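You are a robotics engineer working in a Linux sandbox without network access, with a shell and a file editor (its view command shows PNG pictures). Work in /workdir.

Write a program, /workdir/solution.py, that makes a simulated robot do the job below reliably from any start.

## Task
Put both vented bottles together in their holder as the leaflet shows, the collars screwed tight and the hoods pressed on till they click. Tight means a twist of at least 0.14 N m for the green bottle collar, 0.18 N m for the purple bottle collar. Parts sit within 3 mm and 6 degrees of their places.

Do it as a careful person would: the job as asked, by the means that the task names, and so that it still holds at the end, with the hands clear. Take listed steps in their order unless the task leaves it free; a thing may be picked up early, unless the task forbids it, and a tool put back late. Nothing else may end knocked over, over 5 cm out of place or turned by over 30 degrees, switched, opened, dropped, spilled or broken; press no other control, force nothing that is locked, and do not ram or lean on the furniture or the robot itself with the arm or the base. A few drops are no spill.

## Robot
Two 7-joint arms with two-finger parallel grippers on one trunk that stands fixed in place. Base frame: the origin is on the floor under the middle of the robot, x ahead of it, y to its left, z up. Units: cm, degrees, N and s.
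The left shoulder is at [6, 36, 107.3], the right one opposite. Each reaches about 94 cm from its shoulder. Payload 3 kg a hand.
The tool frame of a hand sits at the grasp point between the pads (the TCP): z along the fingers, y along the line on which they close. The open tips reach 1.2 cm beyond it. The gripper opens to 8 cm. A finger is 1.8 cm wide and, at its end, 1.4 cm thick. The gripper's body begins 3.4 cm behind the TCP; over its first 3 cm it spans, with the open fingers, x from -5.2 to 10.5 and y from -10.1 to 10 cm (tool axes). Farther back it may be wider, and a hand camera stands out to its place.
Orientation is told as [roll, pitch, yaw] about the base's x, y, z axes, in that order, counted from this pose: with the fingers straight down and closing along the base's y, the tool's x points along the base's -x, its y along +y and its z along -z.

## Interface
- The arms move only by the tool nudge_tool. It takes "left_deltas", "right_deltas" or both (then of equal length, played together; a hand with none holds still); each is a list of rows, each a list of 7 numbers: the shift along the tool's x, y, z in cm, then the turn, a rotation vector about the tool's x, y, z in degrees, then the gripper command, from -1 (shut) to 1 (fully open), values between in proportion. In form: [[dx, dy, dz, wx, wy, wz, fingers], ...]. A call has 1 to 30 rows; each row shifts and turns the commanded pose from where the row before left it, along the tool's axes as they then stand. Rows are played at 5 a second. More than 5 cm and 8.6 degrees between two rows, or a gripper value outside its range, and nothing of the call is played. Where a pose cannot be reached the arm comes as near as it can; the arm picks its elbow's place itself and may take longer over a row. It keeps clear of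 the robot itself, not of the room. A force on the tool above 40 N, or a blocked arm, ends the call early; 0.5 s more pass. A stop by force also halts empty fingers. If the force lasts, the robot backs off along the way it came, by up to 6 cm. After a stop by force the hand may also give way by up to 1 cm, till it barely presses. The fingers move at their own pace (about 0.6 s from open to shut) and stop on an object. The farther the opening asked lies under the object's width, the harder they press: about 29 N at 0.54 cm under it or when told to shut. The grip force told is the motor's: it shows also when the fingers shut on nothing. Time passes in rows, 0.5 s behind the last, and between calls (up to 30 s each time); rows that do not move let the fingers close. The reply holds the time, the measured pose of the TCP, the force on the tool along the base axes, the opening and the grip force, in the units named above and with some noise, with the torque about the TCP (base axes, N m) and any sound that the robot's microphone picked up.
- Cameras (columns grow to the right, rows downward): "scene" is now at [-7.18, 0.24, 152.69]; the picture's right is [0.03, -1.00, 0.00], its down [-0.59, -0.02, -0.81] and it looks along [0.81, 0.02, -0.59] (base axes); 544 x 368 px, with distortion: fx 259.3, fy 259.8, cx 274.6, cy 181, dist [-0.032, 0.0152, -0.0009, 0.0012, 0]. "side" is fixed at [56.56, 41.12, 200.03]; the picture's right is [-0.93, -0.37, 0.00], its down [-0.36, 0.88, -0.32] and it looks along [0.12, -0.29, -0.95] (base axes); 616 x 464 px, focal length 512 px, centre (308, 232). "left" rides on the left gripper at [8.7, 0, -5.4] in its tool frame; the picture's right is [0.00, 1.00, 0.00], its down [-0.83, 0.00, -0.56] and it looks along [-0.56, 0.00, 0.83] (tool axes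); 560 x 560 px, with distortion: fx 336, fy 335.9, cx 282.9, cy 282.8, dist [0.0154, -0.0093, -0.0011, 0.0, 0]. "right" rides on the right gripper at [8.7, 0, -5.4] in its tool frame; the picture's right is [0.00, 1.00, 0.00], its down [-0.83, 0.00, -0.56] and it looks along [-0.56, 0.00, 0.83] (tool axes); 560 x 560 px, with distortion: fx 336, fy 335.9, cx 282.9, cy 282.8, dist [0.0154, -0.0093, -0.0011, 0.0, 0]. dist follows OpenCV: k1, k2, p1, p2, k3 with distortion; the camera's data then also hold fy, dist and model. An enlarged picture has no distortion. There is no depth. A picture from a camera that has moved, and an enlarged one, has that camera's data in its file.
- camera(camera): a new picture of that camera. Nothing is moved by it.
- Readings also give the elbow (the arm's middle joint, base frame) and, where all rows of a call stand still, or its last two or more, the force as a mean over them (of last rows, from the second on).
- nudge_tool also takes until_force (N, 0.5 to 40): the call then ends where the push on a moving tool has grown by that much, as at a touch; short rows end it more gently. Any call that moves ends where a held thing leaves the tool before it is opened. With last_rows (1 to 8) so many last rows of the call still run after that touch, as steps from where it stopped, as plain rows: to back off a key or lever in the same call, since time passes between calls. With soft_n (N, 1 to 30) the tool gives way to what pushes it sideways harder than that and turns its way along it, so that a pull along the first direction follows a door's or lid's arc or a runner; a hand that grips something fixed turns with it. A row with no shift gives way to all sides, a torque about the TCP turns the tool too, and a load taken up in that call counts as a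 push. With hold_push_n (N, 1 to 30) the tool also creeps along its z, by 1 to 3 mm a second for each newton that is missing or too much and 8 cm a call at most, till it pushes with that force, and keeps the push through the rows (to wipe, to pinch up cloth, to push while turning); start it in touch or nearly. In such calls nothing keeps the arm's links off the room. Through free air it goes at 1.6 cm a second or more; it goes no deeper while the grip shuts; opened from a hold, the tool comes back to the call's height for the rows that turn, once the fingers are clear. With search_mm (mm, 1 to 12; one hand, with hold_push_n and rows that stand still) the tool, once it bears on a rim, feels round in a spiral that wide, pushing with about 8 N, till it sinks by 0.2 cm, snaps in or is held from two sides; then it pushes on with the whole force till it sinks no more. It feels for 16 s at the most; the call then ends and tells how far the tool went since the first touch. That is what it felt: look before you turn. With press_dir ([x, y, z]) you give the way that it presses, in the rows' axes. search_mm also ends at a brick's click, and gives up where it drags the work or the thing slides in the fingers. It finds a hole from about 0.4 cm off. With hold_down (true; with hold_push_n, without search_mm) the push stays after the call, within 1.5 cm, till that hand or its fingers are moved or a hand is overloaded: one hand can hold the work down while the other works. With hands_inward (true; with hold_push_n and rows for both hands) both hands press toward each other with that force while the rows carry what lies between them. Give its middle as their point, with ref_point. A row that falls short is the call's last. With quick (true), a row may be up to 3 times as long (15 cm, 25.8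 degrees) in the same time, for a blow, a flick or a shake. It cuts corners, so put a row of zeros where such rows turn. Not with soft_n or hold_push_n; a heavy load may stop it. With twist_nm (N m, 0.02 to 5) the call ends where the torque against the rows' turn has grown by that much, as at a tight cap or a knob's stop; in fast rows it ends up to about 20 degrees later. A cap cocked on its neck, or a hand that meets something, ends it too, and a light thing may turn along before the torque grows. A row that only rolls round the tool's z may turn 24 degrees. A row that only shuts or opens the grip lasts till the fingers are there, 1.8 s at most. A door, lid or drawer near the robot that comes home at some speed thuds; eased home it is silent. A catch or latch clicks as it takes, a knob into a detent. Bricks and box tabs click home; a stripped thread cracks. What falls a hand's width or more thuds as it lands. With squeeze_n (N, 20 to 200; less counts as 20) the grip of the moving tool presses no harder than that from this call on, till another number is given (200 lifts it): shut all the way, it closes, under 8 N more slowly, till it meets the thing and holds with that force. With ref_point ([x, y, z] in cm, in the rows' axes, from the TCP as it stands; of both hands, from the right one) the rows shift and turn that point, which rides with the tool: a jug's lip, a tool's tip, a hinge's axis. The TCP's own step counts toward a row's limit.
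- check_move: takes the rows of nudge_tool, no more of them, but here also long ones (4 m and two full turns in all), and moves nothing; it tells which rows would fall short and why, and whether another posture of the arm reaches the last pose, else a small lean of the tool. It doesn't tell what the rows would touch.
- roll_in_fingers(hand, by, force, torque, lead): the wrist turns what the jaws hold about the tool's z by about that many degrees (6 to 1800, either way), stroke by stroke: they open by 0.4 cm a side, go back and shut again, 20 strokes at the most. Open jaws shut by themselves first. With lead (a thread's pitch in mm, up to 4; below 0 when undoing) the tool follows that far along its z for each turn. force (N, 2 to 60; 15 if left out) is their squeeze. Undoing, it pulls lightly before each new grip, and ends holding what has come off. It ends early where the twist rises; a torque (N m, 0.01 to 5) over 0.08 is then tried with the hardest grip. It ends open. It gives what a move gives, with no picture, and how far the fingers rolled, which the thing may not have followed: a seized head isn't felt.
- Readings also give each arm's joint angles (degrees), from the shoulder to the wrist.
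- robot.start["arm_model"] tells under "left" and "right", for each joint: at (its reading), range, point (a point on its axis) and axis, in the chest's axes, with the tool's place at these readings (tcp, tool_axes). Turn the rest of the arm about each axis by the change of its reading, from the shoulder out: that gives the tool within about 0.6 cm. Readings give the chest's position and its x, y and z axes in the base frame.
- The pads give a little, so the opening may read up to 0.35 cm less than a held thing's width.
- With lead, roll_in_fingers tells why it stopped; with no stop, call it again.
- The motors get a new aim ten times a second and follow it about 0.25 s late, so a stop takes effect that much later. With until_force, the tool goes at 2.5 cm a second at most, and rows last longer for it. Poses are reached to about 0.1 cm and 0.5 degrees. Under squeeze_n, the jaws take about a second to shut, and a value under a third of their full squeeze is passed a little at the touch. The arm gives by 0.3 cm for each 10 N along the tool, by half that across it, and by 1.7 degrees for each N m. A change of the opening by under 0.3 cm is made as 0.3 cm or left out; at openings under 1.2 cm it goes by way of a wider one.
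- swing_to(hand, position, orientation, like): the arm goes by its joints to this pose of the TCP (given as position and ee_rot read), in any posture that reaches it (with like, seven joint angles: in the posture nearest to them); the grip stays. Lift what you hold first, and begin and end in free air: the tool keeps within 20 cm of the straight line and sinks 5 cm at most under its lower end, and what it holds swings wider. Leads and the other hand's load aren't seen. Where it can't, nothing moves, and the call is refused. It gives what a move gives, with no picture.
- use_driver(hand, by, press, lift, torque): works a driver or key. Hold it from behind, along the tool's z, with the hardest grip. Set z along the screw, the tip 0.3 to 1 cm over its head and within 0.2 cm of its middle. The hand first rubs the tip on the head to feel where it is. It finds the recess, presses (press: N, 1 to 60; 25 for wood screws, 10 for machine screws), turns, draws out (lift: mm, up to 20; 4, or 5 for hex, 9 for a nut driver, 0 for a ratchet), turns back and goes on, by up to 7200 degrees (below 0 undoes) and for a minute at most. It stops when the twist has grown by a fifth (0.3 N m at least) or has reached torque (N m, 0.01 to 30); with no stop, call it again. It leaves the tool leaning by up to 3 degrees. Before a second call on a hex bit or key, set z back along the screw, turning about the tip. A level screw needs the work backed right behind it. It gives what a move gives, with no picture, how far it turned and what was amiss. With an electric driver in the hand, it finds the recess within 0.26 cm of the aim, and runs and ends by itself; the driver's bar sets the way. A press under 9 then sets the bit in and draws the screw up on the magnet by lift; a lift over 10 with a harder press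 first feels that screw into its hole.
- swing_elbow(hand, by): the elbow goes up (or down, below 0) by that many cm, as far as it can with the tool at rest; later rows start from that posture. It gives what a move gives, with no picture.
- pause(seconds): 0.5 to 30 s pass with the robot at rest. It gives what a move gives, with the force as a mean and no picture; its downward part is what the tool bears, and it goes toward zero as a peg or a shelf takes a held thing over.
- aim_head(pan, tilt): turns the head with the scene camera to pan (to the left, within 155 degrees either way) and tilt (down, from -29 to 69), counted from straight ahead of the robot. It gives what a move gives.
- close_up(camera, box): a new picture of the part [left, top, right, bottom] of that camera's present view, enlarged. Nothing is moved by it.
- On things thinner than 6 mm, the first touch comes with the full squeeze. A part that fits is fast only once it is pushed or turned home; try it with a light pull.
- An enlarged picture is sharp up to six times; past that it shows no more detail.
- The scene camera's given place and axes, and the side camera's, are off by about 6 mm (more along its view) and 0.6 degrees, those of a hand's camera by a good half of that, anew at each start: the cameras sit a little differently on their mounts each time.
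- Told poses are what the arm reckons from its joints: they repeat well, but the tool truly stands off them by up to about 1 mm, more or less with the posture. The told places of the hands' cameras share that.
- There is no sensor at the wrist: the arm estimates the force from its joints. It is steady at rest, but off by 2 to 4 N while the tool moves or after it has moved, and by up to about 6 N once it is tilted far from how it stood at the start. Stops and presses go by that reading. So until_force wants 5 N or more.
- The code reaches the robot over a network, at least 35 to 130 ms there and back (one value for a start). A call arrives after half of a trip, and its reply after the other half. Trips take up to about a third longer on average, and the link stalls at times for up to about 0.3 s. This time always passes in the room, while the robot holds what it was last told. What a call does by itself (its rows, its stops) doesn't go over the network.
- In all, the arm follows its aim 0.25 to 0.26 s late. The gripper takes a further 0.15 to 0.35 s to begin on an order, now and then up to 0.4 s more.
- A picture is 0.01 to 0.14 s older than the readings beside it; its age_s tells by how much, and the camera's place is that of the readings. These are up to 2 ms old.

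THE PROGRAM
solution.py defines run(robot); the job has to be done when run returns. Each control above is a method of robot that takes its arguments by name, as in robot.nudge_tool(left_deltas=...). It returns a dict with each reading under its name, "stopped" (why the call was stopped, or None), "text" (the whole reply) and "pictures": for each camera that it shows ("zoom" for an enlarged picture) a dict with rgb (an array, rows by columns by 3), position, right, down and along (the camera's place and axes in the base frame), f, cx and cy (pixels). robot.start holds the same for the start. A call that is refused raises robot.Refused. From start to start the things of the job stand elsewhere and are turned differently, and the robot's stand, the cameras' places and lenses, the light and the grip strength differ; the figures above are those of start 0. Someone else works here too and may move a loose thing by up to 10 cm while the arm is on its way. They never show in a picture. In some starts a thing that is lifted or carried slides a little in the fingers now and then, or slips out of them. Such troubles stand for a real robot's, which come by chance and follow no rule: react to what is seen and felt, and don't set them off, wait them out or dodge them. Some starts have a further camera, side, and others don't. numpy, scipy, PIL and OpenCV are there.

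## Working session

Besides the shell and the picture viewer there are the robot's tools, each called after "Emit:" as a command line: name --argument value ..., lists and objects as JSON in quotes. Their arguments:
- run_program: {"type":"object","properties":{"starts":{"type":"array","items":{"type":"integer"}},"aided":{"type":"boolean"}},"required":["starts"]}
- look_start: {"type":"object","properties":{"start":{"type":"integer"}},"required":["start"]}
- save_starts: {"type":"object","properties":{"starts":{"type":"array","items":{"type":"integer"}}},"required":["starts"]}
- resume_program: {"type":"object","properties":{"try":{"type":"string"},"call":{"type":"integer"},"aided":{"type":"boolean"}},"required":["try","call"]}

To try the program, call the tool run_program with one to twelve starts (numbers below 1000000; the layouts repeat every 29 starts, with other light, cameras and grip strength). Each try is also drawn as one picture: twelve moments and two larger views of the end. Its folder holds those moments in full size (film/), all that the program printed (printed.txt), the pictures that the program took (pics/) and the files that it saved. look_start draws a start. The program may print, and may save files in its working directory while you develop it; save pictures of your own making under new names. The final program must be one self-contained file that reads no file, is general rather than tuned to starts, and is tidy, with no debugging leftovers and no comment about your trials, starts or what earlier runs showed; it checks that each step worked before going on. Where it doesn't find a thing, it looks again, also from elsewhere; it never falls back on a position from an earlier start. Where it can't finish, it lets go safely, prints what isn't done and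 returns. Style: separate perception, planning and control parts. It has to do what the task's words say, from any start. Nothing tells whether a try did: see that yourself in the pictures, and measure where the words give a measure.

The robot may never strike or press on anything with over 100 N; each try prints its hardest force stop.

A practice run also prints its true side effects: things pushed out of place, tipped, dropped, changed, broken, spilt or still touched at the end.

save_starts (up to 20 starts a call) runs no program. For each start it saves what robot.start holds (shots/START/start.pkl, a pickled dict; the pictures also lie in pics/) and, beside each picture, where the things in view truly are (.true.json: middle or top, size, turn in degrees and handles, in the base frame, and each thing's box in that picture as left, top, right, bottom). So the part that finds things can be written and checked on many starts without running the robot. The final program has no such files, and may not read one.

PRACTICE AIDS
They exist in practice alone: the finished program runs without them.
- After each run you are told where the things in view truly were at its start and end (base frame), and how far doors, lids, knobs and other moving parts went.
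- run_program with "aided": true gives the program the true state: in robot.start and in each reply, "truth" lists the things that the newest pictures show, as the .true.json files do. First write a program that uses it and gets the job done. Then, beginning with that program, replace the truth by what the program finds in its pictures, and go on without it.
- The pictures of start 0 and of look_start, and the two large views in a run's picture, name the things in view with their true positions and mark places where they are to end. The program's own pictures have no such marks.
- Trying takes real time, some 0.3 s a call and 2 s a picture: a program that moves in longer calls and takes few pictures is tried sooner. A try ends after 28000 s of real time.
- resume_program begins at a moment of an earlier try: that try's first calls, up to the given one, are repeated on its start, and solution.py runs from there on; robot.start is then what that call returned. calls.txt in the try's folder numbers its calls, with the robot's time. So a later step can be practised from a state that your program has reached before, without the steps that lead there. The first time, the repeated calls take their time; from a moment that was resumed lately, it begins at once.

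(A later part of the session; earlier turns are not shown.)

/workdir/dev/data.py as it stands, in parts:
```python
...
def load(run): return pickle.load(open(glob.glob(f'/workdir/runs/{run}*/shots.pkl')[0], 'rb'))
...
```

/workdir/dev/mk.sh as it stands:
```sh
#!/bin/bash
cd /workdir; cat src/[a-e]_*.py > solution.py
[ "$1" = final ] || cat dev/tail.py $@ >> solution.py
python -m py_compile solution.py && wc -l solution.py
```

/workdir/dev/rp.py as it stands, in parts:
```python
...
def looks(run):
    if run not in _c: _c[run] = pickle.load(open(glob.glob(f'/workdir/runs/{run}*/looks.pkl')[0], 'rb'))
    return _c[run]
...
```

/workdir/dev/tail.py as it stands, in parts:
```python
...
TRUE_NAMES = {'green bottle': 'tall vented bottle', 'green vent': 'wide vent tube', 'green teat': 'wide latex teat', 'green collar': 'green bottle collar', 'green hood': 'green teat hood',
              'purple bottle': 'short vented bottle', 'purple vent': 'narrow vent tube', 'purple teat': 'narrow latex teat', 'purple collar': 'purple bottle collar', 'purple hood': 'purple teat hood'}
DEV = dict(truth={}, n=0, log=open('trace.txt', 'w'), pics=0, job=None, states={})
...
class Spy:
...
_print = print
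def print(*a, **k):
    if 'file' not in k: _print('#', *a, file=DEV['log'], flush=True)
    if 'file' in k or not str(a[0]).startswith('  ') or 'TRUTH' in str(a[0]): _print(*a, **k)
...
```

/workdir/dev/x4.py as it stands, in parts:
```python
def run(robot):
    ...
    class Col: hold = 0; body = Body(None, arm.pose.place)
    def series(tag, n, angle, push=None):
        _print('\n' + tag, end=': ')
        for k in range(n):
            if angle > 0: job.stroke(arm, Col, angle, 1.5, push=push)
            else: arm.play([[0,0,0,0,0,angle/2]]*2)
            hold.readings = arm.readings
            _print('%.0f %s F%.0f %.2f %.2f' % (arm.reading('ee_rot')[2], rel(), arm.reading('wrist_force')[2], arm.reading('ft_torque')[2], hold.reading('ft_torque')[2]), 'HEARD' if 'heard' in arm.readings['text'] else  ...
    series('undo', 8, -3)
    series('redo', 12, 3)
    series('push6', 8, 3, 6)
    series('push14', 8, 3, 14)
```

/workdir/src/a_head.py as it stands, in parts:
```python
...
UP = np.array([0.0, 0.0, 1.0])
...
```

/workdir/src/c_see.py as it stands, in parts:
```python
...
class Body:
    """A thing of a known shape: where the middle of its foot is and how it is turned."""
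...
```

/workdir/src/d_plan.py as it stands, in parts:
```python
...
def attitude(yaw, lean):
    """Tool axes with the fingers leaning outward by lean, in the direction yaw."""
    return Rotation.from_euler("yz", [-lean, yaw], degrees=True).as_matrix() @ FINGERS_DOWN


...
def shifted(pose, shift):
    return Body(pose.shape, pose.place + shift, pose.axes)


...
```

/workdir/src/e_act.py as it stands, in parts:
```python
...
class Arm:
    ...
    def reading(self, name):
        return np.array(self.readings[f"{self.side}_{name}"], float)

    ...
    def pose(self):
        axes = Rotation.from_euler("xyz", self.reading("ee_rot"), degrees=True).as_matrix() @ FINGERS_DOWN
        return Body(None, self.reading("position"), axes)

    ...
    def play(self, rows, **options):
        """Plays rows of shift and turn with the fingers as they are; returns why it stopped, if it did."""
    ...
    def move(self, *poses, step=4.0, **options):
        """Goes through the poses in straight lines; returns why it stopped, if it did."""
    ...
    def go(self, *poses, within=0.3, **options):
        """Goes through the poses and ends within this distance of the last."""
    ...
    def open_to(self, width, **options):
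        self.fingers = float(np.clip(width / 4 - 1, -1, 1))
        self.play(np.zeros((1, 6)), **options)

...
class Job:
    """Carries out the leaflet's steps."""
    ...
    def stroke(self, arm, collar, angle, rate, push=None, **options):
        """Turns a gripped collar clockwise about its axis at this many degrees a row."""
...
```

View /workdir/start0/pics/000_side.png

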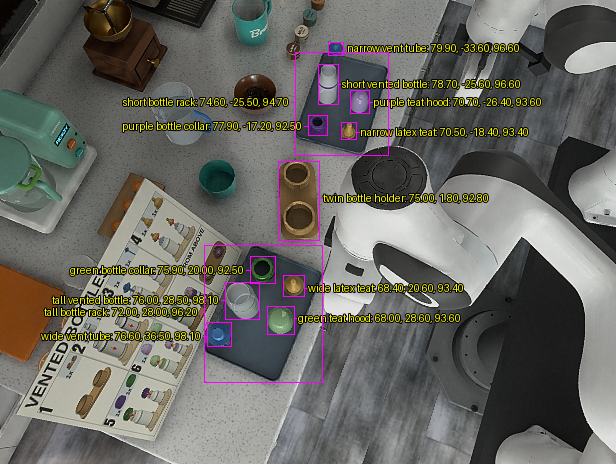

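```bash
cd /workdir; cat runs/027_start5/printed.txt; echo; cat runs/026_start5/printed.txt; echo; cat runs/025_start5/printed.txt; python - <<'E'
import pickle
L=pickle.load(open('runs/022_start5/looks.pkl','rb'))
T=L[max(L)]['truth']
for k in ('purple bottle collar','short vented bottle','purple teat hood','twin bottle holder'): print(T[k])
E
```

```text
   TRUTH 5 short vented bottle [74.4, -2.5, 97.1] -> [57.9, -4.0, 115.8] tilt 1 yaw -138->-138
   TRUTH 5 narrow vent tube [74.4, -2.5, 99.5] -> [57.8, -4.1, 118.2] tilt 1 yaw 168->168
   TRUTH 5 narrow latex teat [74.4, -2.5, 104.5] -> [57.9, -4.1, 123.2] tilt 1 yaw 173->173
   TRUTH 5 purple bottle collar [74.5, -2.5, 102.2] -> [57.9, -4.1, 121.0] tilt 1 yaw -54->-54
[ 57.9  -4.  115.8] 84/-138
hold 4.47 30.5

undo: 72 85/-137 F-1 -0.64 0.44 | 76 84/-136 F-2 -0.75 0.53 | 79 84/-136 F-1 -0.66 0.40 | 82 84/-136 F-1 -0.58 0.31 | 85 85/-137 F-1 -0.52 0.25 | 88 85/-137 F-1 -0.35 0.15 | 91 85/-137 F-1 -0.34 0.03 | 94 86/-137 F-0 -0.46 0.16 | 
redo: 92 85/-138 F-1 0.20 -0.46 | 90 85/-139 F-1 0.57 -0.71 | 87 85/-140 F-2 0.55 -0.72 | 84 85/-139 F-3 0.36 -0.57 | 81 85/-139 F-1 0.39 -0.34 | 77 85/-139 F-2 0.27 -0.28 | 74 85/-139 F1 0.19 -0.18 | 71 85/-139 F-0 0.32 -0.24 | 69 85/-139 F-1 0.49 -0.46 | 66 85/-140 F-2 0.70 -0.66 | 63 85/-140 F-1 0.54 -0.60 | 59 85/-139 F-1 0.36 -0.43 | 
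push6: 56 85/-139 F5 0.35 -0.29 | 54 85/-139 F3 0.19 -0.18 | 50 84/-139 F6 0.10 -0.04 | 47 83/-139 F3 0.27 -0.39 | 45 83/-139 F4 0.44 -0.57 | 42 82/-140 F5 0.57 -0.60 | 39 81/-140 F6 0.48 -0.58 | 36 80/-140 F5 0.47 -0.64 | 
push14: 32 80/-140 F11 0.35 -0.41 | 29 78/-139 F14 0.12 -0.25 | 26 78/-139 F12 0.17 -0.35 | 23 78/-139 F13 0.06 -0.23 | 20 78/-139 F12 0.11 -0.16 | 18 78/-140 F12 0.37 -0.48 | 15 77/-141 F11 0.66 -0.67 | 12 76/-142 F12 0.78 -0.77 | 
   TRUTH 7 short vented bottle [74.4, -2.5, 97.1] -> [57.9, -4.2, 115.8] tilt 0 yaw -138->-138
   TRUTH 7 narrow vent tube [74.4, -2.6, 99.5] -> [57.8, -4.2, 118.2] tilt 0 yaw 168->168
   TRUTH 7 narrow latex teat [74.4, -2.5, 104.5] -> [57.8, -4.2, 123.2] tilt 0 yaw 174->174
   TRUTH 7 purple bottle collar [74.5, -2.5, 102.2] -> [57.9, -4.2, 121.0] tilt 0 yaw -53->-53
[ 58.   -4.1 115.8] 84/-137
hold 4.45 29.7
68 84/-138 0.61 -0.50 | 64 84/-138 0.58 -0.48 | 61 84/-138 0.59 -0.45 | 58 84/-138 0.37 -0.31 | 55 84/-138 0.30 -0.34 | 52 85/-138 0.13 -0.19 | 49 84/-138 0.29 -0.33 | 47 84/-138 0.47 -0.47 | 44 85/-139 0.65 -0.72 | 40 84/-138 0.54 -0.46 | 37 84/-138 0.39 -0.25 | 34 84/-138 0.38 -0.21 | 31 84/-138 0.27 -0.04 | 28 85/-138 0.23 0.02 | 26 84/-138 0.45 -0.25 | 23 84/-138 0.54 -0.43 | 20 85/-139 0.57 -0.48 | 17 84/-138 0.45 -0.39 | 13 84/-138 0.26 -0.28 | 10 84/-138 0.22 -0.28 | 7 84/-138 0.18 -0.12 | 4 84/-138 0.33 -0.23 | 1 84/-138 0.52 -0.40 | -1 84/-139 0.63 -0.58 | -4 85/-139 0.48 -0.49 | -8 84/-138 0.48 -0.45 | 
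   TRUTH 7 short vented bottle [74.4, -2.5, 97.1] -> [74.3, -2.6, 105.8] tilt 0 yaw -138->-137
   TRUTH 7 narrow vent tube [74.4, -2.6, 99.5] -> [74.2, -2.6, 108.2] tilt 0 yaw 168->168
   TRUTH 7 narrow latex teat [74.4, -2.5, 104.5] -> [74.2, -2.6, 113.2] tilt 0 yaw 174->174
   TRUTH 7 purple bottle collar [74.5, -2.5, 102.2] -> [74.2, -2.6, 111.0] tilt 0 yaw -53->-53
Traceback (most recent call last):
  File "solution.py", line 1527, in run
    arm.go(Body(None, [c[0], c[1], 118], attitude(70, 0)), Body(None, [66, -2, 122], attitude(70, 0)), within=0.1)
    ~~~~~~^^^^^^^^^^^^^^^^^^^^^^^^^^^^^^^^^^^^^^^^^^^^^^^^^^^^^^^^^^^^^^^^^^^^^^^^^^^^^^^^^^^^^^^^^^^^^^^^^^^^^^^^
  File "solution.py", line 1103, in go
    stopped = self.move(*poses, **options)
  File "solution.py", line 1094, in move
    stopped = self.play(rows[first:first + 30], **options)
  File "solution.py", line 1080, in play
    raise Trouble("a pose was out of reach")
<run_path>.Trouble: a pose was out of reach
{'name': 'purple bottle collar', 'centre': [74.5, -2.4, 102.2], 'size': [4.4, 4.4, 2.2], 'yaw': -71.0, 'tilt': 0, 'foot_top_z': [101.1, 103.3]}
{'name': 'short vented bottle', 'centre': [74.5, -2.4, 97.0], 'size': [4.6, 4.6, 10.5], 'yaw': -146.0, 'tilt': 0, 'foot_top_z': [91.8, 102.3]}
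{'name': 'purple teat hood', 'centre': [74.5, -2.4, 105.0], 'size': [4.4, 4.4, 4.5], 'yaw': -149.0, 'tilt': 0, 'foot_top_z': [102.7, 107.2]}
{'name': 'twin bottle holder', 'centre': [74.6, 2.8, 92.8], 'size': [19.0, 8.4, 3.6], 'yaw': -92.0, 'tilt': 0, 'foot_top_z': [91.0, 94.6]}
```

```bash
cd /workdir; cat runs/024_start5/printed.txt; echo; cat runs/023_start0/printed.txt; cat dev/x3.py; sed -n 1,400p runs/027_start5/trace.txt | cut -c1-200 | head -70
```

```text
push 0 F0 -2.2 T0 -0.04 F [-1. -1. -0.  1.  1.  0. -0. -1.] T [-0.01 -0.07 -0.07 -0.01 -0.11 -0.12 -0.07 -0.02] mean -0.060 z 103.35 ['84/-141', '85/-147', '85/-152', '85/-157', '85/-162', '84/-166', '85/-172', '84/-177', '85/178']
push 6 F0 -0.3 T0 0.03 F [6. 5. 9. 6. 8. 6. 6. 6.] T [-0.04 -0.02 -0.07 -0.03 -0.07 -0.03 -0.06 -0.05] mean -0.046 z 103.29 ['84/174', '83/171', '82/166', '82/162', '82/157', '80/154', '79/149', '80/144', '80/139']
push 12 F0 -0.7 T0 -0.1 F [11. 10. 16. 10. 15. 11. 13. 11.] T [-0.03  0.01  0.06  0.08 -0.04 -0.05 -0.06 -0.02] mean -0.006 z 103.24 ['80/138', '80/133', '80/128', '80/123', '80/118', '80/113', '80/108', '79/103', '80/97']
push 18 F0 -1.3 T0 -0.19 F [14. 18. 19. 21. 16. 15. 22. 14.] T [-0.02  0.06 -0.04  0.03 -0.02 -0.02  0.06 -0.01] mean 0.005 z 103.34 ['80/96', '81/91', '80/87', '79/83', '78/79', '76/76', '76/71', '76/66', '75/62']
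push 24 F0 -1.9 T0 -0.05 F [18. 23. 22. 22. 22. 20. 23. 23.] T [-0.04  0.01  0.02 -0.03  0.07  0.04  0.13  0.11] mean 0.039 z 102.73 ['75/60', '75/58', '76/53', '75/49', '75/44', '75/40', '75/35', '74/31', '73/27']

start hand 20 rel 273 bottle -159 Fz 2 Tz -0.15 | 
push hand 20 rel 273 bottle -159 Fz 7 Tz -0.15 |  hand 15 rel 270 bottle -161 Fz 7 Tz -0.04 |  hand 10 rel 270 bottle -166 Fz 8 Tz 0.00 |  hand 5 rel 268 bottle -169 Fz 5 Tz 0.16 |  hand 0 rel 267 bottle -173 Fz 7 Tz 0.19 | 
push hand 0 rel 267 bottle -173 Fz 14 Tz 0.10 |  hand -5 rel 267 bottle -177 Fz 14 Tz 0.07 |  hand -10 rel 267 bottle 179 Fz 16 Tz 0.29 |  hand -15 rel 266 bottle 175 Fz 12 Tz 0.16 |  hand -20 rel 267 bottle 171 Fz 11 Tz 0.24 | 
push hand -20 rel 267 bottle 171 Fz 22 Tz -0.17 |  hand -25 rel 267 bottle 168 Fz 15 Tz 0.03 |  hand -30 rel 265 bottle 165 Fz 22 Tz 0.23 |  hand -35 rel 265 bottle 161 Fz 19 Tz 0.09 |  hand -40 rel 265 bottle 156 Fz 18 Tz 0.17 | 
up hand -40 rel 266 bottle 155 Fz 2 Tz 0.01 |  hand -44 rel 266 bottle 151 Fz 2 Tz 0.00 |  hand -48 rel 265 bottle 148 Fz 1 Tz 0.16 | 
def run(robot):
    robot = Spy(robot); side = 'right'; col = 'purple'
    class A(Arm):
        def __init__(s): s.robot, s.side, s.readings, s.fingers, s.load = robot, side, robot.start, 0.4, None
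    arm = A(); robot.camera(camera=side); arm.readings = robot.nudge_tool(right_deltas=[[0]*6+[0.4]])
    job = Job.__new__(Job)
    def rel():
        T = DEV['truth']; c, b = T[TRUE_NAMES[col+' collar']]['yaw'], T[TRUE_NAMES[col+' bottle']]['yaw']
        return '%g/%g' % ((c-b) % 360, b)
    for push in (0, 6, 12, 18, 24):
        c = np.array(DEV['truth'][TRUE_NAMES[col+' collar']]['centre'])
        class Col: hold = 0; body = Body(None, c)
        arm.open_to(5.5)
        arm.go(Body(None, [c[0], c[1], 103.35], attitude(70, 0)), within=0.1)
        arm.open_to(0, squeeze_n=60)
        job.stroke(arm, Col, 4, 2); t0 = arm.reading('ft_torque')[2]; f0 = arm.reading('wrist_force')[2]
        if push:
            for k in range(3): job.stroke(arm, Col, 0, 1, push=push)
        out = []; F = []; R = [rel()]
        for k in range(8):
            job.stroke(arm, Col, 5, 2, push=push or None); out.append(arm.reading('ft_torque')[2]); F.append(arm.reading('wrist_force')[2]); R.append(rel())
        _print('push', push, 'F0', f0, 'T0', t0, 'F', np.round(F), 'T', np.array(out), 'mean %.3f' % np.mean(out), 'z', arm.pose.place[2], R)
1 camera {'camera': 'right'}
2 r 1  [74.55, -2.33, 102.88] [  0. -15. 100.] F [-0.5, -0.4, -1.2] Tz -0.05 w 5.51 0.0 
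3 r 5  [74.53, -2.49, 103.32] [ 0.  0. 70.] F [-0.6, -1.0, -0.6] Tz -0.11 w 5.51 0.0 
4 r 1 {'squeeze_n': 60} [74.53, -2.42, 103.32] [ 0.  0. 70.] F [-0.9, -1.2, -1.7] Tz -0.14 w 4.26 30.8 
#    TRUTH 5 short vented bottle [74.4, -2.5, 97.1] -> [57.9, -4.0, 115.8] tilt 1 yaw -138->-138
#    TRUTH 5 narrow vent tube [74.4, -2.5, 99.5] -> [57.8, -4.1, 118.2] tilt 1 yaw 168->168
#    TRUTH 5 narrow latex teat [74.4, -2.5, 104.5] -> [57.9, -4.1, 123.2] tilt 1 yaw 173->173
#    TRUTH 5 purple bottle collar [74.5, -2.5, 102.2] -> [57.9, -4.1, 121.0] tilt 1 yaw -54->-54
5 r 9  [57.99, -3.98, 122.02] [ 0. -0. 70.] F [-0.3, -1.5, 0.1] Tz -0.04 w 4.26 30.9 
6 camera {'camera': 'right'}
7 l 12  [53.42, 3.84, 113.85] [-45. -90. -15.] F [0.3, -2.9, 3.6] Tz 0.16 w 8.0 0.0 
8 l 6  [57.71, -3.76, 113.74] [ 105.  -90. -165.] F [0.9, 1.7, 2.8] Tz -0.05 w 8.0 0.1 
9 l 1 {'squeeze_n': 60} [57.73, -3.75, 113.75] [ 107.  -90. -167.] F [1.3, 1.4, 2.8] Tz 0.02 w 4.47 30.5 
10 camera {'camera': 'right'}
11 r 2  [58.03, -3.97, 122.03] [ 0. -0. 70.] F [-0.2, -0.5, -0.5] Tz 0.06 w 4.26 31.3 
12 r 2  [58.04, -3.99, 122.03] [ 0.  0. 72.] F [-0.4, -1.1, -0.8] Tz -0.64 w 4.26 31.1 
13 r 2  [58.02, -4.07, 122.03] [ 0.  0. 76.] F [0.6, -2.8, -2.1] Tz -0.75 w 4.28 31.1 
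14 r 2  [58.05, -4.0, 122.02] [ 0.  0. 79.] F [0.8, -2.5, -1.1] Tz -0.66 w 4.3 30.6 
15 r 2  [58.07, -4.02, 122.0] [ 0.  0. 82.] F [1.2, -1.2, -0.7] Tz -0.58 w 4.32 30.7 
16 r 2  [58.04, -4.05, 121.99] [ 0.  0. 85.] F [1.7, -0.3, -1.0] Tz -0.52 w 4.32 30.9 
17 r 2  [58.03, -4.03, 122.0] [ 0. -0. 88.] F [1.1, -1.1, -0.9] Tz -0.35 w 4.3 30.8 
18 r 2  [58.02, -4.03, 122.0] [ 0. -0. 91.] F [-0.6, 0.2, -1.1] Tz -0.34 w 4.28 30.9 
19 r 2  [58.0, -4.04, 121.99] [ 0. -0. 94.] F [-1.0, -1.0, -0.3] Tz -0.46 w 4.26 30.8 
20 r 2  [57.99, -4.01, 121.98] [ 0.  0. 92.] F [-2.7, -2.2, -0.6] Tz 0.2 w 4.26 31.1 
21 r 2  [57.98, -3.96, 122.0] [ 0.  0. 90.] F [-3.0, -1.5, -1.3] Tz 0.57 w 4.26 31.4 
22 r 2  [57.95, -3.95, 121.98] [ 0.  0. 87.] F [-3.3, -2.4, -2.2] Tz 0.55 w 4.29 30.8 
23 r 2  [57.95, -3.92, 122.0] [ 0.  0. 84.] F [-4.4, -1.4, -2.8] Tz 0.36 w 4.3 31.2 
24 r 2  [57.98, -3.97, 122.02] [ 0.  0. 81.] F [-4.0, -0.7, -0.9] Tz 0.39 w 4.32 31.5 
25 r 2  [57.97, -3.97, 121.98] [ 0.  0. 77.] F [-3.0, -0.5, -1.9] Tz 0.27 w 4.3 30.9 
26 r 2  [57.98, -3.99, 121.97] [ 0.  0. 74.] F [-2.6, -0.6, 0.6] Tz 0.19 w 4.28 31.0 
27 r 2  [58.0, -3.98, 122.0] [ 0.  0. 71.] F [-3.7, -1.5, -0.5] Tz 0.32 w 4.26 30.4 
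28 r 2  [57.98, -3.97, 121.98] [ 0.  0. 69.] F [-3.8, -3.2, -1.4] Tz 0.49 w 4.26 30.7 
29 r 2  [57.99, -3.92, 121.98] [ 0.  0. 66.] F [-3.5, -1.2, -1.9] Tz 0.7 w 4.26 31.6 
30 r 2  [57.99, -3.92, 121.99] [ 0.  0. 63.] F [-3.2, -1.4, -1.3] Tz 0.54 w 4.29 30.6 
31 r 2  [57.97, -3.95, 121.99] [ 0.  0. 59.] F [-2.3, -1.0, -1.0] Tz 0.36 w 4.32 31.1 
32 r 2 {'hold_push_n': 6} [58.03, -3.91, 121.8] [ 0. -0. 56.] F [-2.3, -1.1, 4.6] Tz 0.35 w 4.32 31.0 
33 r 2 {'hold_push_n': 6} [58.05, -3.96, 121.85] [ 0. -0. 54.] F [-2.9, -1.8, 3.1] Tz 0.19 w 4.3 30.8 
34 r 2 {'hold_push_n': 6} [58.07, -3.91, 121.75] [ 0. -0. 50.] F [-1.9, -1.4, 5.6] Tz 0.1 w 4.28 30.7 
35 r 2 {'hold_push_n': 6} [58.04, -3.93, 121.78] [-0. -0. 47.] F [-1.8, -0.4, 2.9] Tz 0.27 w 4.26 31.2 
36 r 2 {'hold_push_n': 6} [58.11, -3.91, 121.71] [ 0. -0. 45.] F [-1.1, -0.7, 4.0] Tz 0.44 w 4.26 31.6 
37 r 2 {'hold_push_n': 6} [58.04, -3.94, 121.71] [-0. -1. 42.] F [-2.4, -1.1, 5.3] Tz 0.57 w 4.26 31.1 
38 r 2 {'hold_push_n': 6} [58.07, -3.92, 121.7] [-0. -0. 39.] F [-2.2, 0.0, 6.5] Tz 0.48 w 4.26 31.0 
39 r 2 {'hold_push_n': 6} [58.06, -3.94, 121.68] [-0. -0. 36.] F [1.2, -0.2, 5.0] Tz 0.47 w 4.29 30.7 
40 r 2 {'hold_push_n': 14} [58.1, -3.92, 121.5] [ 0. -0. 32.] F [-1.4, -0.4, 11.4] Tz 0.35 w 4.32 30.8 
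41 r 2 {'hold_push_n': 14} [58.12, -3.93, 121.46] [ 0. -0. 29.] F [-2.5, -2.1, 13.9] Tz 0.12 w 4.32 31.1 
42 r 2 {'hold_push_n': 14} [58.06, -3.97, 121.45] [-0. -0. 26.] F [-3.8, -1.9, 11.7] Tz 0.17 w 4.32 30.6 
43 r 2 {'hold_push_n': 14} [58.1, -3.98, 121.31] [-0. -0. 23.] F [-2.6, -1.0, 12.7] Tz 0.06 w 4.3 31.2 
44 r 2 {'hold_push_n': 14} [58.08, -3.97, 121.27] [ 0. -0. 20.] F [-1.8, -0.2, 12.5] Tz 0.11 w 4.26 31.0 
45 r 2 {'hold_push_n': 14} [58.08, -3.97, 121.23] [-0. -0. 18.] F [-1.9, -0.5, 12.3] Tz 0.37 w 4.26 30.5 
46 r 2 {'hold_push_n': 14} [58.1, -3.99, 121.17] [-0. -0. 15.] F [-1.2, -1.4, 11.1] Tz 0.66 w 4.26 31.0 
47 r 2 {'hold_push_n': 14} [58.09, -4.03, 121.16] [-0. -0. 12.] F [-0.6, -1.8, 12.4] Tz 0.78 w 4.26 30.6 
```

```bash
cd /workdir; python - <<'E'
s=open('dev/x4.py').read()
i=s.index("    series('undo'")
s=s[:i]+'''    series('undo', 3, -3)
    series('redo', 3, 3)
    series('far', 9, 10)
    arm.open_to(5.5); arm.go(Body(None, arm.pose.place, attitude(70, 0)), within=0.1); arm.open_to(0, squeeze_n=60)
    series('near', 16, 3)
    series('undo', 6, -3)
    arm.move(shifted(arm.pose, -0.4*UP)); _print('pushed', arm.reading('wrist_force'))
    series('undo pushed', 6, -3)
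    arm.move(shifted(arm.pose, 0.7*UP)); _print('pulled', arm.reading('wrist_force'))
    series('undo pulled', 6, -3)
'''
s=s.replace("103.35","103.4").replace("return '%g/%g' % ((c-b) % 360, b)","return '%g t%g' % ((c-b) % 360, (T[TRUE_NAMES[col+' teat']]['yaw']-b) % 360)")
open('dev/x5.py','w').write(s)
E
dev/mk.sh dev/x5.py; sed -n 215,225p runs/022_start5/calls.txt | cut -c1-150
```

```text
1552 solution.py
215 309.1 s nudge_tool
216 311.0 s nudge_tool
217 313.7 s nudge_tool
218 315.3 s nudge_tool
219 317.7 s nudge_tool
220 318.4 s nudge_tool
221 318.5 s camera
222 319.6 s nudge_tool
223 321.2 s nudge_tool
224 323.8 s nudge_tool
225 325.4 s nudge_tool
```

Emit:
resume_program --try "022_start5" --call 221 --aided true

```text
start 5: the program ran to its end; ended at 398 s after 65 calls; force stops 0; side effects: feed short is still touched; feed short collar is still touched; picture: runs/028_start5/film.png
truly, at the start (base frame, cm): twin bottle holder middle [74.4, 2.9, 92.8], turned -92.0 degrees; tall vented bottle middle [75.6, 28.3, 98.1], turned -93.0 degrees; wide vent tube middle [76.5, 36.3, 98.1], turned 177.0 degrees; wide latex teat middle [67.7, 20.7, 93.4], turned 177.0 degrees; short vented bottle middle [79.2, -21.9, 96.6], turned -79.0 degrees; narrow vent tube middle [81.2, -29.6, 96.6], turned -169.0 degrees; narrow latex teat middle [70.4, -15.4, 93.4], turned -169.0 degrees; green bottle collar middle [75.2, 19.8, 92.5], turned 177.0 degrees; green teat hood middle [67.6, 28.7, 93.6], turned 177.0 degrees; purple bottle collar middle [77.6, -13.5, 92.5], turned -169.0 degrees; purple teat hood middle [71.4, -23.4, 93.6], turned -169.0 degrees; tall bottle rack middle [71.6, 28.0, 96.2], turned -93.0 degrees; short bottle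 rack middle [75.2, -22.1, 94.7], turned -79.0 degrees; bottle leaflet middle [91.5, 38.5, 104.3], turned -90.0 degrees
truly, at the end (base frame, cm): twin bottle holder middle [74.5, 2.8, 92.8], turned -92.0 degrees; tall vented bottle middle [74.6, 8.0, 98.5], turned -72.0 degrees; wide vent tube middle [74.6, 7.9, 101.0], turned 158.0 degrees; wide latex teat middle [74.7, 7.9, 107.5], turned 144.0 degrees; short vented bottle middle [58.1, -3.9, 115.8], turned -61.0 degrees; narrow vent tube middle [58.1, -3.9, 118.3], turned -121.0 degrees; narrow latex teat middle [58.1, -4.0, 123.3], turned -110.0 degrees; green bottle collar middle [75.2, 19.8, 92.5], turned 177.0 degrees; green teat hood middle [67.6, 28.7, 93.6], turned 177.0 degrees; purple bottle collar middle [58.1, -4.0, 121.0], turned 58.0 degrees; purple teat hood middle [71.4, -23.4, 93.6], turned -169.0 degrees; short bottle rack middle [75.2, -22.1, 94.7], turned -79.0 degrees; tall bottle rack middle [71.6, 28.0, 96.2], turned -93.0 degrees; puree pot middle [93.0, 5.0, 93.5], turned -90.0 degrees; coffee bean dish middle [94.0, -18.0, 93.3], turned -90.0 degrees
   TRUTH 5 short vented bottle [74.3, -2.5, 97.1] -> [58.1, -4.0, 115.7] tilt 0 yaw -61->-61
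   TRUTH 5 narrow vent tube [74.3, -2.5, 99.5] -> [58.1, -4.0, 118.1] tilt 0 yaw -121->-121
   TRUTH 5 narrow latex teat [74.3, -2.5, 104.5] -> [58.1, -4.0, 123.1] tilt 0 yaw -110->-110
   TRUTH 5 purple bottle collar [74.3, -2.5, 102.3] -> [58.1, -4.0, 120.9] tilt 0 yaw 142->142
[ 58.1  -4.  115.6] 202 t311
hold 4.3 27.0

undo: 73 206 t311 F-3 -0.04 -0.03 | 76 209 t311 F-2 -0.09 0.01 | 79 212 t311 F-1 -0.02 -0.04 | 
redo: 76 209 t311 F-0 0.00 0.01 | 73 206 t311 F-1 -0.09 0.01 | 70 203 t311 F-1 -0.10 -0.02 | 
far: 60 193 t311 F-2 0.00 0.03 | 50 183 t311 F-0 -0.07 0.07 | 40 173 t311 F-2 -0.08 0.03 | 30 163 t311 F-2 -0.01 0.04 | 20 153 t311 F-2 -0.07 -0.09 | 10 143 t311 F-1 -0.07 0.06 | 0 133 t310 F-4 0.08 -0.18 | -10 123 t310 F-2 0.16 -0.34 | -20 113 t310 F-3 -0.03 -0.13 | 
near: 67 110 t310 F-1 -0.01 0.07 | 64 107 t309 F-1 -0.02 0.03 | 61 104 t309 F-1 0.02 -0.03 | 58 101 t309 F-1 0.09 0.06 | 55 98 t309 F-0 0.04 0.11 | 52 95 t309 F-1 0.06 0.06 | 49 92 t309 F-1 0.09 0.07 | 46 89 t309 F-0 0.05 0.01 | 43 86 t309 F-1 0.13 0.05 | 40 83 t309 F-0 -0.04 0.09 | 37 80 t309 F0 -0.07 0.08 | 34 77 t309 F0 -0.13 0.02 | 31 74 t309 F-0 -0.08 0.05 | 28 71 t309 F1 -0.09 0.07 | 25 69 t308 F1 -0.21 0.09 | 22 66 t308 F0 -0.18 0.09 | 
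undo: 25 68 t309 F1 -0.18 0.13 | 28 71 t309 F0 -0.13 0.16 | 31 74 t309 F-1 -0.09 0.23 | 33 77 t309 F-1 -0.11 0.18 | 37 80 t309 F-1 -0.13 0.25 | 40 83 t309 F-1 -0.11 0.25 | pushed [-0.8 -2.6  3.6]

undo pushed: 42 86 t310 F5 -0.13 0.31 | 46 89 t310 F4 -0.10 0.17 | 49 92 t310 F5 -0.08 0.25 | 51 95 t310 F5 -0.05 0.19 | 55 98 t310 F4 -0.12 0.19 | 57 101 t310 F5 -0.11 0.14 | pulled [-0.1 -0.9 -4.7]

undo pulled: 61 104 t311 F-4 -0.08 -0.09 | 64 107 t311 F-3 -0.15 -0.03 | 66 110 t311 F-3 -0.09 -0.01 | 70 113 t311 F-4 -0.19 -0.02 | 72 116 t311 F-3 -0.14 -0.06 | 76 119 t311 F-5 -0.14 -0.05 |
```

```bash
cd /workdir; tail -3 runs/028_start5/calls.txt; cat > dev/x6.py <<'E'

def run(robot):
    robot = Spy(robot); col = 'purple'
    class A(Arm):
        def __init__(s, side): s.robot, s.side, s.readings, s.fingers, s.load = robot, side, robot.start, -1, None
    arm, hold = A('right'), A('left'); robot.camera(camera='right'); hold.readings = arm.readings = robot.nudge_tool(right_deltas=[[0]*6+[-1]])
    job = Job.__new__(Job)
    def rel():
        T = DEV['truth']; c, b = T[TRUE_NAMES[col+' collar']], T[TRUE_NAMES[col+' bottle']]
        return '%g z%.1f' % ((c['yaw']-b['yaw']) % 360, c['foot_top_z'][0]-b['foot_top_z'][1])
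    class Col: hold = 0; body = None
    def series(tag, n, angle, push=None, stop=9):
        _print('\n' + tag, end=': '); Col.body = Body(None, arm.pose.place)
        for k in range(n):
            if angle > 0: job.stroke(arm, Col, angle, 1.5, push=push)
            else: arm.play([[0,0,0,0,0,angle/2]]*2)
            hold.readings = arm.readings
            _print('%.0f %s F%.0f %.2f %.2f' % (arm.reading('ee_rot')[2], rel(), arm.reading('wrist_force')[2], arm.reading('ft_torque')[2], hold.reading('ft_torque')[2]), 'HEARD' if 'heard' in arm.readings['text'] else '', end='| ')
            if arm.reading('ft_torque')[2] > stop: return True
    def back():
        arm.open_to(5.5); arm.go(Body(None, arm.pose.place, attitude(90, 0)), within=0.1); arm.open_to(0, squeeze_n=60)
    back(); Col.body = Body(None, arm.pose.place); job.stroke(arm, Col, 50, 5)
    for k in range(4):
        back()
        if series('on', 16, 5, stop=0.3): break
    series('undo', 8, -3)
E
dev/mk.sh dev/x6.py
```

```text
284 395.6 s nudge_tool
285 396.6 s nudge_tool
286 397.5 s nudge_tool
1539 solution.py
```

Emit:
resume_program --try "028_start5" --call 286 --aided true

```text
start 5: the program ran to its end; ended at 419 s after 19 calls; force stops 0; side effects: feed short is still touched; feed short collar is still touched; picture: runs/029_start5/film.png
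truly, at the start (base frame, cm): twin bottle holder middle [74.4, 2.9, 92.8], turned -92.0 degrees; tall vented bottle middle [75.6, 28.3, 98.1], turned -93.0 degrees; wide vent tube middle [76.5, 36.3, 98.1], turned 177.0 degrees; wide latex teat middle [67.7, 20.7, 93.4], turned 177.0 degrees; short vented bottle middle [79.2, -21.9, 96.6], turned -79.0 degrees; narrow vent tube middle [81.2, -29.6, 96.6], turned -169.0 degrees; narrow latex teat middle [70.4, -15.4, 93.4], turned -169.0 degrees; green bottle collar middle [75.2, 19.8, 92.5], turned 177.0 degrees; green teat hood middle [67.6, 28.7, 93.6], turned 177.0 degrees; purple bottle collar middle [77.6, -13.5, 92.5], turned -169.0 degrees; purple teat hood middle [71.4, -23.4, 93.6], turned -169.0 degrees; tall bottle rack middle [71.6, 28.0, 96.2], turned -93.0 degrees; short bottle rack middle [75.2, -22.1, 94.7], turned -79.0 degrees; bottle leaflet middle [91.5, 38.5, 104.3], turned -90.0 degrees
truly, at the end (base frame, cm): twin bottle holder middle [74.5, 2.8, 92.8], turned -92.0 degrees; tall vented bottle middle [74.6, 8.0, 98.5], turned -72.0 degrees; wide vent tube middle [74.6, 7.9, 101.0], turned 158.0 degrees; wide latex teat middle [74.7, 7.9, 107.5], turned 144.0 degrees; short vented bottle middle [58.1, -4.0, 115.7], turned -53.0 degrees; narrow vent tube middle [58.1, -4.0, 118.1], turned -113.0 degrees; narrow latex teat middle [58.1, -4.1, 123.2], turned -103.0 degrees; green bottle collar middle [75.2, 19.8, 92.5], turned 177.0 degrees; green teat hood middle [67.6, 28.7, 93.6], turned 177.0 degrees; purple bottle collar middle [58.1, -4.0, 120.9], turned 16.0 degrees; purple teat hood middle [71.4, -23.4, 93.6], turned -169.0 degrees; short bottle rack middle [75.2, -22.1, 94.7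], turned -79.0 degrees; tall bottle rack middle [71.6, 28.0, 96.2], turned -93.0 degrees; puree pot middle [93.0, 5.0, 93.5], turned -90.0 degrees; coffee bean dish middle [94.0, -18.0, 93.3], turned -90.0 degrees

on: 86 69 z-1.2 F-0 0.48 -0.43 | 
undo: 87 69 z-1.2 F-0 -0.31 0.49 | 90 69 z-1.2 F-1 -0.60 0.75 | 93 69 z-1.2 F-3 -0.59 0.68 | 96 69 z-1.2 F-2 -0.57 0.66 | 98 69 z-1.2 F-2 -0.79 0.83 | 102 69 z-1.2 F-0 -0.67 0.64 | 105 69 z-1.2 F0 -0.55 0.57 | 108 69 z-1.2 F0 -0.49 0.54 |
```

```bash
cd /workdir; grep -n "" runs/028_start5/trace.txt | grep -E " (22|25|28)\.\] F" | cut -c1-150 | head; python - <<'E'
s=open('dev/x6.py').read()
i=s.index("    back(); Col")
open('dev/x7.py','w').write(s[:i]+'''    series('on', 25, 3, stop=0.25)
    series('undo', 4, -3)
''')
open('dev/x8.py','w').write(s[:i]+'''    back()
    series('undo', 3, -3)
    series('on', 20, 3, stop=0.25)
''')
E
dev/mk.sh dev/x7.py
```

```text
47:43 r 2  [57.99, -4.04, 121.95] [ 0. -0. 28.] F [-0.7, -0.2, 0.8] Tz -0.09 w 4.26 30.9 
48:44 r 2  [57.98, -4.04, 121.96] [ 0. -0. 25.] F [-1.0, -1.1, 0.6] Tz -0.21 w 4.26 30.9 
49:45 r 2  [57.97, -4.03, 121.95] [ 0. -0. 22.] F [-0.2, -1.1, 0.4] Tz -0.18 w 4.26 31.0 
50:46 r 2  [57.98, -4.04, 121.95] [ 0. -0. 25.] F [-1.0, -0.9, 0.8] Tz -0.18 w 4.26 30.9 
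51:47 r 2  [57.98, -4.04, 121.95] [ 0. -0. 28.] F [-1.1, -1.2, 0.5] Tz -0.13 w 4.26 30.8 
1536 solution.py
```

Emit:
resume_program --try "028_start5" --call 266 --aided true

```text
start 5: the program ran to its end; ended at 386 s after 9 calls; force stops 0; side effects: feed short is still touched; feed short collar is still touched; picture: runs/030_start5/film.png
truly, at the start (base frame, cm): twin bottle holder middle [74.4, 2.9, 92.8], turned -92.0 degrees; tall vented bottle middle [75.6, 28.3, 98.1], turned -93.0 degrees; wide vent tube middle [76.5, 36.3, 98.1], turned 177.0 degrees; wide latex teat middle [67.7, 20.7, 93.4], turned 177.0 degrees; short vented bottle middle [79.2, -21.9, 96.6], turned -79.0 degrees; narrow vent tube middle [81.2, -29.6, 96.6], turned -169.0 degrees; narrow latex teat middle [70.4, -15.4, 93.4], turned -169.0 degrees; green bottle collar middle [75.2, 19.8, 92.5], turned 177.0 degrees; green teat hood middle [67.6, 28.7, 93.6], turned 177.0 degrees; purple bottle collar middle [77.6, -13.5, 92.5], turned -169.0 degrees; purple teat hood middle [71.4, -23.4, 93.6], turned -169.0 degrees; tall bottle rack middle [71.6, 28.0, 96.2], turned -93.0 degrees; short bottle rack middle [75.2, -22.1, 94.7], turned -79.0 degrees; bottle leaflet middle [91.5, 38.5, 104.3], turned -90.0 degrees
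truly, at the end (base frame, cm): twin bottle holder middle [74.5, 2.8, 92.8], turned -92.0 degrees; tall vented bottle middle [74.6, 8.0, 98.5], turned -72.0 degrees; wide vent tube middle [74.6, 7.9, 101.0], turned 158.0 degrees; wide latex teat middle [74.7, 7.9, 107.5], turned 144.0 degrees; short vented bottle middle [58.0, -4.0, 115.7], turned -61.0 degrees; narrow vent tube middle [58.1, -4.0, 118.1], turned -121.0 degrees; narrow latex teat middle [58.1, -4.1, 123.1], turned -112.0 degrees; green bottle collar middle [75.2, 19.8, 92.5], turned 177.0 degrees; green teat hood middle [67.6, 28.7, 93.6], turned 177.0 degrees; purple bottle collar middle [58.0, -4.0, 120.8], turned 13.0 degrees; purple teat hood middle [71.4, -23.4, 93.6], turned -169.0 degrees; short bottle rack middle [75.2, -22.1, 94.7], turned -79.0 degrees; tall bottle rack middle [71.6, 28.0, 96.2], turned -93.0 degrees; puree pot middle [93.0, 5.0, 93.5], turned -90.0 degrees; coffee bean dish middle [94.0, -18.0, 93.3], turned -90.0 degrees

on: 19 63 z-1.3 F0 0.14 -0.15 | 16 63 z-1.3 F-0 0.21 -0.16 | 14 64 z-1.3 F-1 0.44 -0.29 | 
undo: 16 64 z-1.3 F-2 -0.05 0.20 | 19 68 z-1.3 F-0 -0.09 0.21 | 22 70 z-1.3 F-1 -0.12 0.31 | 25 74 z-1.3 F0 -0.11 0.23 |
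```

```bash
cd /workdir; dev/mk.sh dev/x8.py
```

```text
1537 solution.py
```

Emit:
resume_program --try "028_start5" --call 266 --aided true

```text
start 5: the program ran to its end; ended at 393 s after 14 calls; force stops 0; side effects: feed short is still touched; feed short collar is still touched; picture: runs/031_start5/film.png
truly, at the start (base frame, cm): twin bottle holder middle [74.4, 2.9, 92.8], turned -92.0 degrees; tall vented bottle middle [75.6, 28.3, 98.1], turned -93.0 degrees; wide vent tube middle [76.5, 36.3, 98.1], turned 177.0 degrees; wide latex teat middle [67.7, 20.7, 93.4], turned 177.0 degrees; short vented bottle middle [79.2, -21.9, 96.6], turned -79.0 degrees; narrow vent tube middle [81.2, -29.6, 96.6], turned -169.0 degrees; narrow latex teat middle [70.4, -15.4, 93.4], turned -169.0 degrees; green bottle collar middle [75.2, 19.8, 92.5], turned 177.0 degrees; green teat hood middle [67.6, 28.7, 93.6], turned 177.0 degrees; purple bottle collar middle [77.6, -13.5, 92.5], turned -169.0 degrees; purple teat hood middle [71.4, -23.4, 93.6], turned -169.0 degrees; tall bottle rack middle [71.6, 28.0, 96.2], turned -93.0 degrees; short bottle rack middle [75.2, -22.1, 94.7], turned -79.0 degrees; bottle leaflet middle [91.5, 38.5, 104.3], turned -90.0 degrees
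truly, at the end (base frame, cm): twin bottle holder middle [74.5, 2.8, 92.8], turned -92.0 degrees; tall vented bottle middle [74.6, 8.0, 98.5], turned -72.0 degrees; wide vent tube middle [74.6, 7.9, 101.0], turned 158.0 degrees; wide latex teat middle [74.7, 7.9, 107.5], turned 144.0 degrees; short vented bottle middle [58.0, -4.0, 115.7], turned -62.0 degrees; narrow vent tube middle [58.1, -4.0, 118.1], turned -122.0 degrees; narrow latex teat middle [58.1, -4.1, 123.1], turned -113.0 degrees; green bottle collar middle [75.2, 19.8, 92.5], turned 177.0 degrees; green teat hood middle [67.6, 28.7, 93.6], turned 177.0 degrees; purple bottle collar middle [58.0, -4.0, 120.8], turned 1.0 degrees; purple teat hood middle [71.4, -23.4, 93.6], turned -169.0 degrees; short bottle rack middle [75.2, -22.1, 94.7], turned -79.0 degrees; tall bottle rack middle [71.6, 28.0, 96.2], turned -93.0 degrees; puree pot middle [93.0, 5.0, 93.5], turned -90.0 degrees; coffee bean dish middle [94.0, -18.0, 93.3], turned -90.0 degrees

undo: 93 68 z-1.3 F-2 -0.24 0.13 | 96 71 z-1.3 F-1 -0.25 0.12 | 99 74 z-1.3 F-2 -0.15 0.08 | 
on: 96 71 z-1.3 F-2 -0.02 -0.06 | 93 68 z-1.3 F-3 -0.03 -0.03 | 90 65 z-1.3 F-1 -0.09 -0.06 | 88 63 z-1.3 F-1 0.14 -0.22 | 85 63 z-1.3 F0 0.17 -0.28 | 82 63 z-1.3 F0 0.26 -0.34 |
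```

```bash
cd /workdir; python - <<'E'
s=open('dev/x6.py').read()
i=s.index("    back(); Col")
s=s[:i].replace("if arm.reading('ft_torque')[2] > stop: return True","if abs(arm.reading('ft_torque')[2]) > stop: return True")
open('dev/x9h.py','w').write(s)
open('dev/x9.py','w').write(s+'''    series('touch', 3, 1.2)
    back()
    if series('undo', 5, -3, stop=0.5): return
    series('on', 12, 3, stop=0.35)
    back()
    if series('undo', 5, -3, stop=0.6): return
    arm.open_to(5.5); arm.go(Body(None, arm.pose.place, attitude(30, 0)), within=0.1); arm.open_to(0, squeeze_n=60)
    series('undo', 4, -15)
    Col.body = Body(None, arm.pose.place); job.stroke(arm, Col, 60, 7)
    series('fast then', 8, 3, stop=0.25)
    if series('undo', 5, -3, stop=0.6): return
    series('undo', 4, -15)
    Col.body = Body(None, arm.pose.place); job.stroke(arm, Col, 50, 7, push=8)
    series('pushed then', 10, 3, push=8, stop=0.25)
    if series('undo', 5, -3, stop=0.6): return
''')
E
dev/mk.sh dev/x9.py
```

```text
1549 solution.py
```

Emit:
resume_program --try "028_start5" --call 266 --aided true

```text
start 5: the program ran to its end; ended at 405 s after 26 calls; force stops 0; side effects: feed short is still touched; feed short collar is still touched; picture: runs/032_start5/film.png
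truly, at the start (base frame, cm): twin bottle holder middle [74.4, 2.9, 92.8], turned -92.0 degrees; tall vented bottle middle [75.6, 28.3, 98.1], turned -93.0 degrees; wide vent tube middle [76.5, 36.3, 98.1], turned 177.0 degrees; wide latex teat middle [67.7, 20.7, 93.4], turned 177.0 degrees; short vented bottle middle [79.2, -21.9, 96.6], turned -79.0 degrees; narrow vent tube middle [81.2, -29.6, 96.6], turned -169.0 degrees; narrow latex teat middle [70.4, -15.4, 93.4], turned -169.0 degrees; green bottle collar middle [75.2, 19.8, 92.5], turned 177.0 degrees; green teat hood middle [67.6, 28.7, 93.6], turned 177.0 degrees; purple bottle collar middle [77.6, -13.5, 92.5], turned -169.0 degrees; purple teat hood middle [71.4, -23.4, 93.6], turned -169.0 degrees; tall bottle rack middle [71.6, 28.0, 96.2], turned -93.0 degrees; short bottle rack middle [75.2, -22.1, 94.7], turned -79.0 degrees; bottle leaflet middle [91.5, 38.5, 104.3], turned -90.0 degrees
truly, at the end (base frame, cm): twin bottle holder middle [74.5, 2.8, 92.8], turned -92.0 degrees; tall vented bottle middle [74.6, 8.0, 98.5], turned -72.0 degrees; wide vent tube middle [74.6, 7.9, 101.0], turned 158.0 degrees; wide latex teat middle [74.7, 7.9, 107.5], turned 144.0 degrees; short vented bottle middle [58.0, -4.0, 115.7], turned -61.0 degrees; narrow vent tube middle [58.1, -4.0, 118.2], turned -121.0 degrees; narrow latex teat middle [58.0, -4.0, 123.2], turned -112.0 degrees; green bottle collar middle [75.2, 19.8, 92.5], turned 177.0 degrees; green teat hood middle [67.6, 28.7, 93.6], turned 177.0 degrees; purple bottle collar middle [58.0, -4.0, 120.9], turned 2.0 degrees; purple teat hood middle [71.4, -23.4, 93.6], turned -169.0 degrees; short bottle rack middle [75.2, -22.1, 94.7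], turned -79.0 degrees; tall bottle rack middle [71.6, 28.0, 96.2], turned -93.0 degrees; puree pot middle [93.0, 5.0, 93.5], turned -90.0 degrees; coffee bean dish middle [94.0, -18.0, 93.3], turned -90.0 degrees

touch: 21 64 z-1.3 F-0 -0.11 0.05 | 20 63 z-1.3 F-0 -0.05 0.04 | 19 63 z-1.3 F-1 0.24 -0.31 | 
undo: 93 66 z-1.3 F-2 -0.10 0.06 | 96 69 z-1.3 F-1 -0.07 0.00 | 98 72 z-1.3 F-1 -0.05 0.00 | 102 75 z-1.3 F-0 -0.11 0.08 | 105 78 z-1.3 F-0 -0.16 0.03 | 
on: 102 75 z-1.2 F1 0.01 -0.15 | 99 72 z-1.3 F1 -0.01 -0.18 | 96 69 z-1.3 F0 0.10 0.01 | 93 66 z-1.3 F-0 0.01 -0.03 | 90 63 z-1.3 F0 -0.03 0.01 | 88 63 z-1.3 F-1 0.24 -0.32 | 84 63 z-1.3 F-0 0.10 -0.16 | 82 63 z-1.3 F1 0.29 -0.31 | 79 63 z-1.3 F0 0.40 -0.41 | 
undo: 92 63 z-1.2 F0 -0.71 0.60 |
```

```bash
cd /workdir; python - <<'E'
s=open('dev/x9h.py').read()
open('dev/x9.py','w').write(s+'''    series('undo', 4, -15)
    Col.body = Body(None, arm.pose.place); job.stroke(arm, Col, 58, 7)
    series('fast then', 8, 1.5, stop=0.22)
    if series('undo', 3, -3, stop=0.6): return
    series('undo', 4, -15)
    Col.body = Body(None, arm.pose.place); job.stroke(arm, Col, 0, 7, push=8); job.stroke(arm, Col, 30, 7, push=8)
    series('pushed then', 24, 2, push=8, stop=0.25)
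    if series('undo', 5, -3, stop=0.6): return
''')
E
dev/mk.sh dev/x9.py
```

```text
1542 solution.py
```

Emit:
resume_program --try "028_start5" --call 266 --aided true

```text
start 5: the program ran to its end; ended at 415 s after 37 calls; force stops 0; side effects: feed short is still touched; feed short collar is still touched; picture: runs/033_start5/film.png
truly, at the start (base frame, cm): twin bottle holder middle [74.4, 2.9, 92.8], turned -92.0 degrees; tall vented bottle middle [75.6, 28.3, 98.1], turned -93.0 degrees; wide vent tube middle [76.5, 36.3, 98.1], turned 177.0 degrees; wide latex teat middle [67.7, 20.7, 93.4], turned 177.0 degrees; short vented bottle middle [79.2, -21.9, 96.6], turned -79.0 degrees; narrow vent tube middle [81.2, -29.6, 96.6], turned -169.0 degrees; narrow latex teat middle [70.4, -15.4, 93.4], turned -169.0 degrees; green bottle collar middle [75.2, 19.8, 92.5], turned 177.0 degrees; green teat hood middle [67.6, 28.7, 93.6], turned 177.0 degrees; purple bottle collar middle [77.6, -13.5, 92.5], turned -169.0 degrees; purple teat hood middle [71.4, -23.4, 93.6], turned -169.0 degrees; tall bottle rack middle [71.6, 28.0, 96.2], turned -93.0 degrees; short bottle rack middle [75.2, -22.1, 94.7], turned -79.0 degrees; bottle leaflet middle [91.5, 38.5, 104.3], turned -90.0 degrees
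truly, at the end (base frame, cm): twin bottle holder middle [74.5, 2.8, 92.8], turned -92.0 degrees; tall vented bottle middle [74.6, 8.0, 98.5], turned -72.0 degrees; wide latex teat middle [74.7, 7.9, 107.5], turned 144.0 degrees; short vented bottle middle [58.1, -4.0, 115.6], turned -60.0 degrees; narrow vent tube middle [58.1, -4.0, 118.0], turned -120.0 degrees; narrow latex teat middle [58.1, -4.0, 123.0], turned -112.0 degrees; green bottle collar middle [75.2, 19.8, 92.5], turned 177.0 degrees; green teat hood middle [67.6, 28.7, 93.6], turned 177.0 degrees; purple bottle collar middle [58.0, -4.0, 120.7], turned 34.0 degrees; purple teat hood middle [71.4, -23.4, 93.6], turned -169.0 degrees; short bottle rack middle [75.2, -22.1, 94.7], turned -79.0 degrees; tall bottle rack middle [71.6, 28.0, 96.2], turned -93.0 degrees; puree pot middle [93.0, 5.0, 93.5], turned -90.0 degrees; coffee bean dish middle [94.0, -18.0, 93.3], turned -90.0 degrees

undo: 37 80 z-1.3 F-1 -0.14 0.08 | 52 95 z-1.3 F-0 -0.04 0.10 | 67 110 z-1.3 F-1 -0.13 0.23 | 82 125 z-1.2 F-2 -0.08 0.20 | 
fast then: 22 66 z-1.3 F-2 -0.04 -0.05 | 21 65 z-1.3 F-3 0.02 -0.14 | 20 63 z-1.3 F-2 0.00 -0.08 | 19 63 z-1.3 F-2 0.39 -0.46 | 
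undo: 21 65 z-1.3 F-2 -0.12 0.22 | 24 68 z-1.3 F-0 -0.08 0.15 | 27 71 z-1.3 F-1 -0.09 0.12 | 
undo: 42 86 z-1.2 F1 -0.02 0.13 | 57 101 z-1.2 F-0 -0.06 0.10 | 72 116 z-1.2 F-1 0.02 0.14 | 87 131 z-1.2 F0 -0.09 0.11 | 
pushed then: 55 99 z-1.2 F8 -0.03 0.13 | 53 97 z-1.2 F7 -0.06 0.12 | 51 95 z-1.2 F10 -0.06 0.18 | 49 93 z-1.2 F10 0.13 0.01 | 47 92 z-1.2 F11 0.08 -0.08 | 45 90 z-1.2 F7 0.00 0.00 | 43 87 z-1.2 F6 -0.03 0.08 | 41 86 z-1.2 F8 -0.11 0.12 | 39 84 z-1.2 F10 -0.13 0.18 | 37 83 z-1.2 F8 0.18 -0.16 | 35 83 z-1.2 F7 0.17 -0.10 | 34 83 z-1.2 F6 0.26 -0.20 | 
undo: 35 83 z-1.2 F6 -0.47 0.35 | 38 85 z-1.2 F7 -0.42 0.44 | 42 88 z-1.3 F6 -0.15 0.23 | 44 91 z-1.2 F5 -0.18 0.22 | 47 94 z-1.2 F6 -0.24 0.18 |
```

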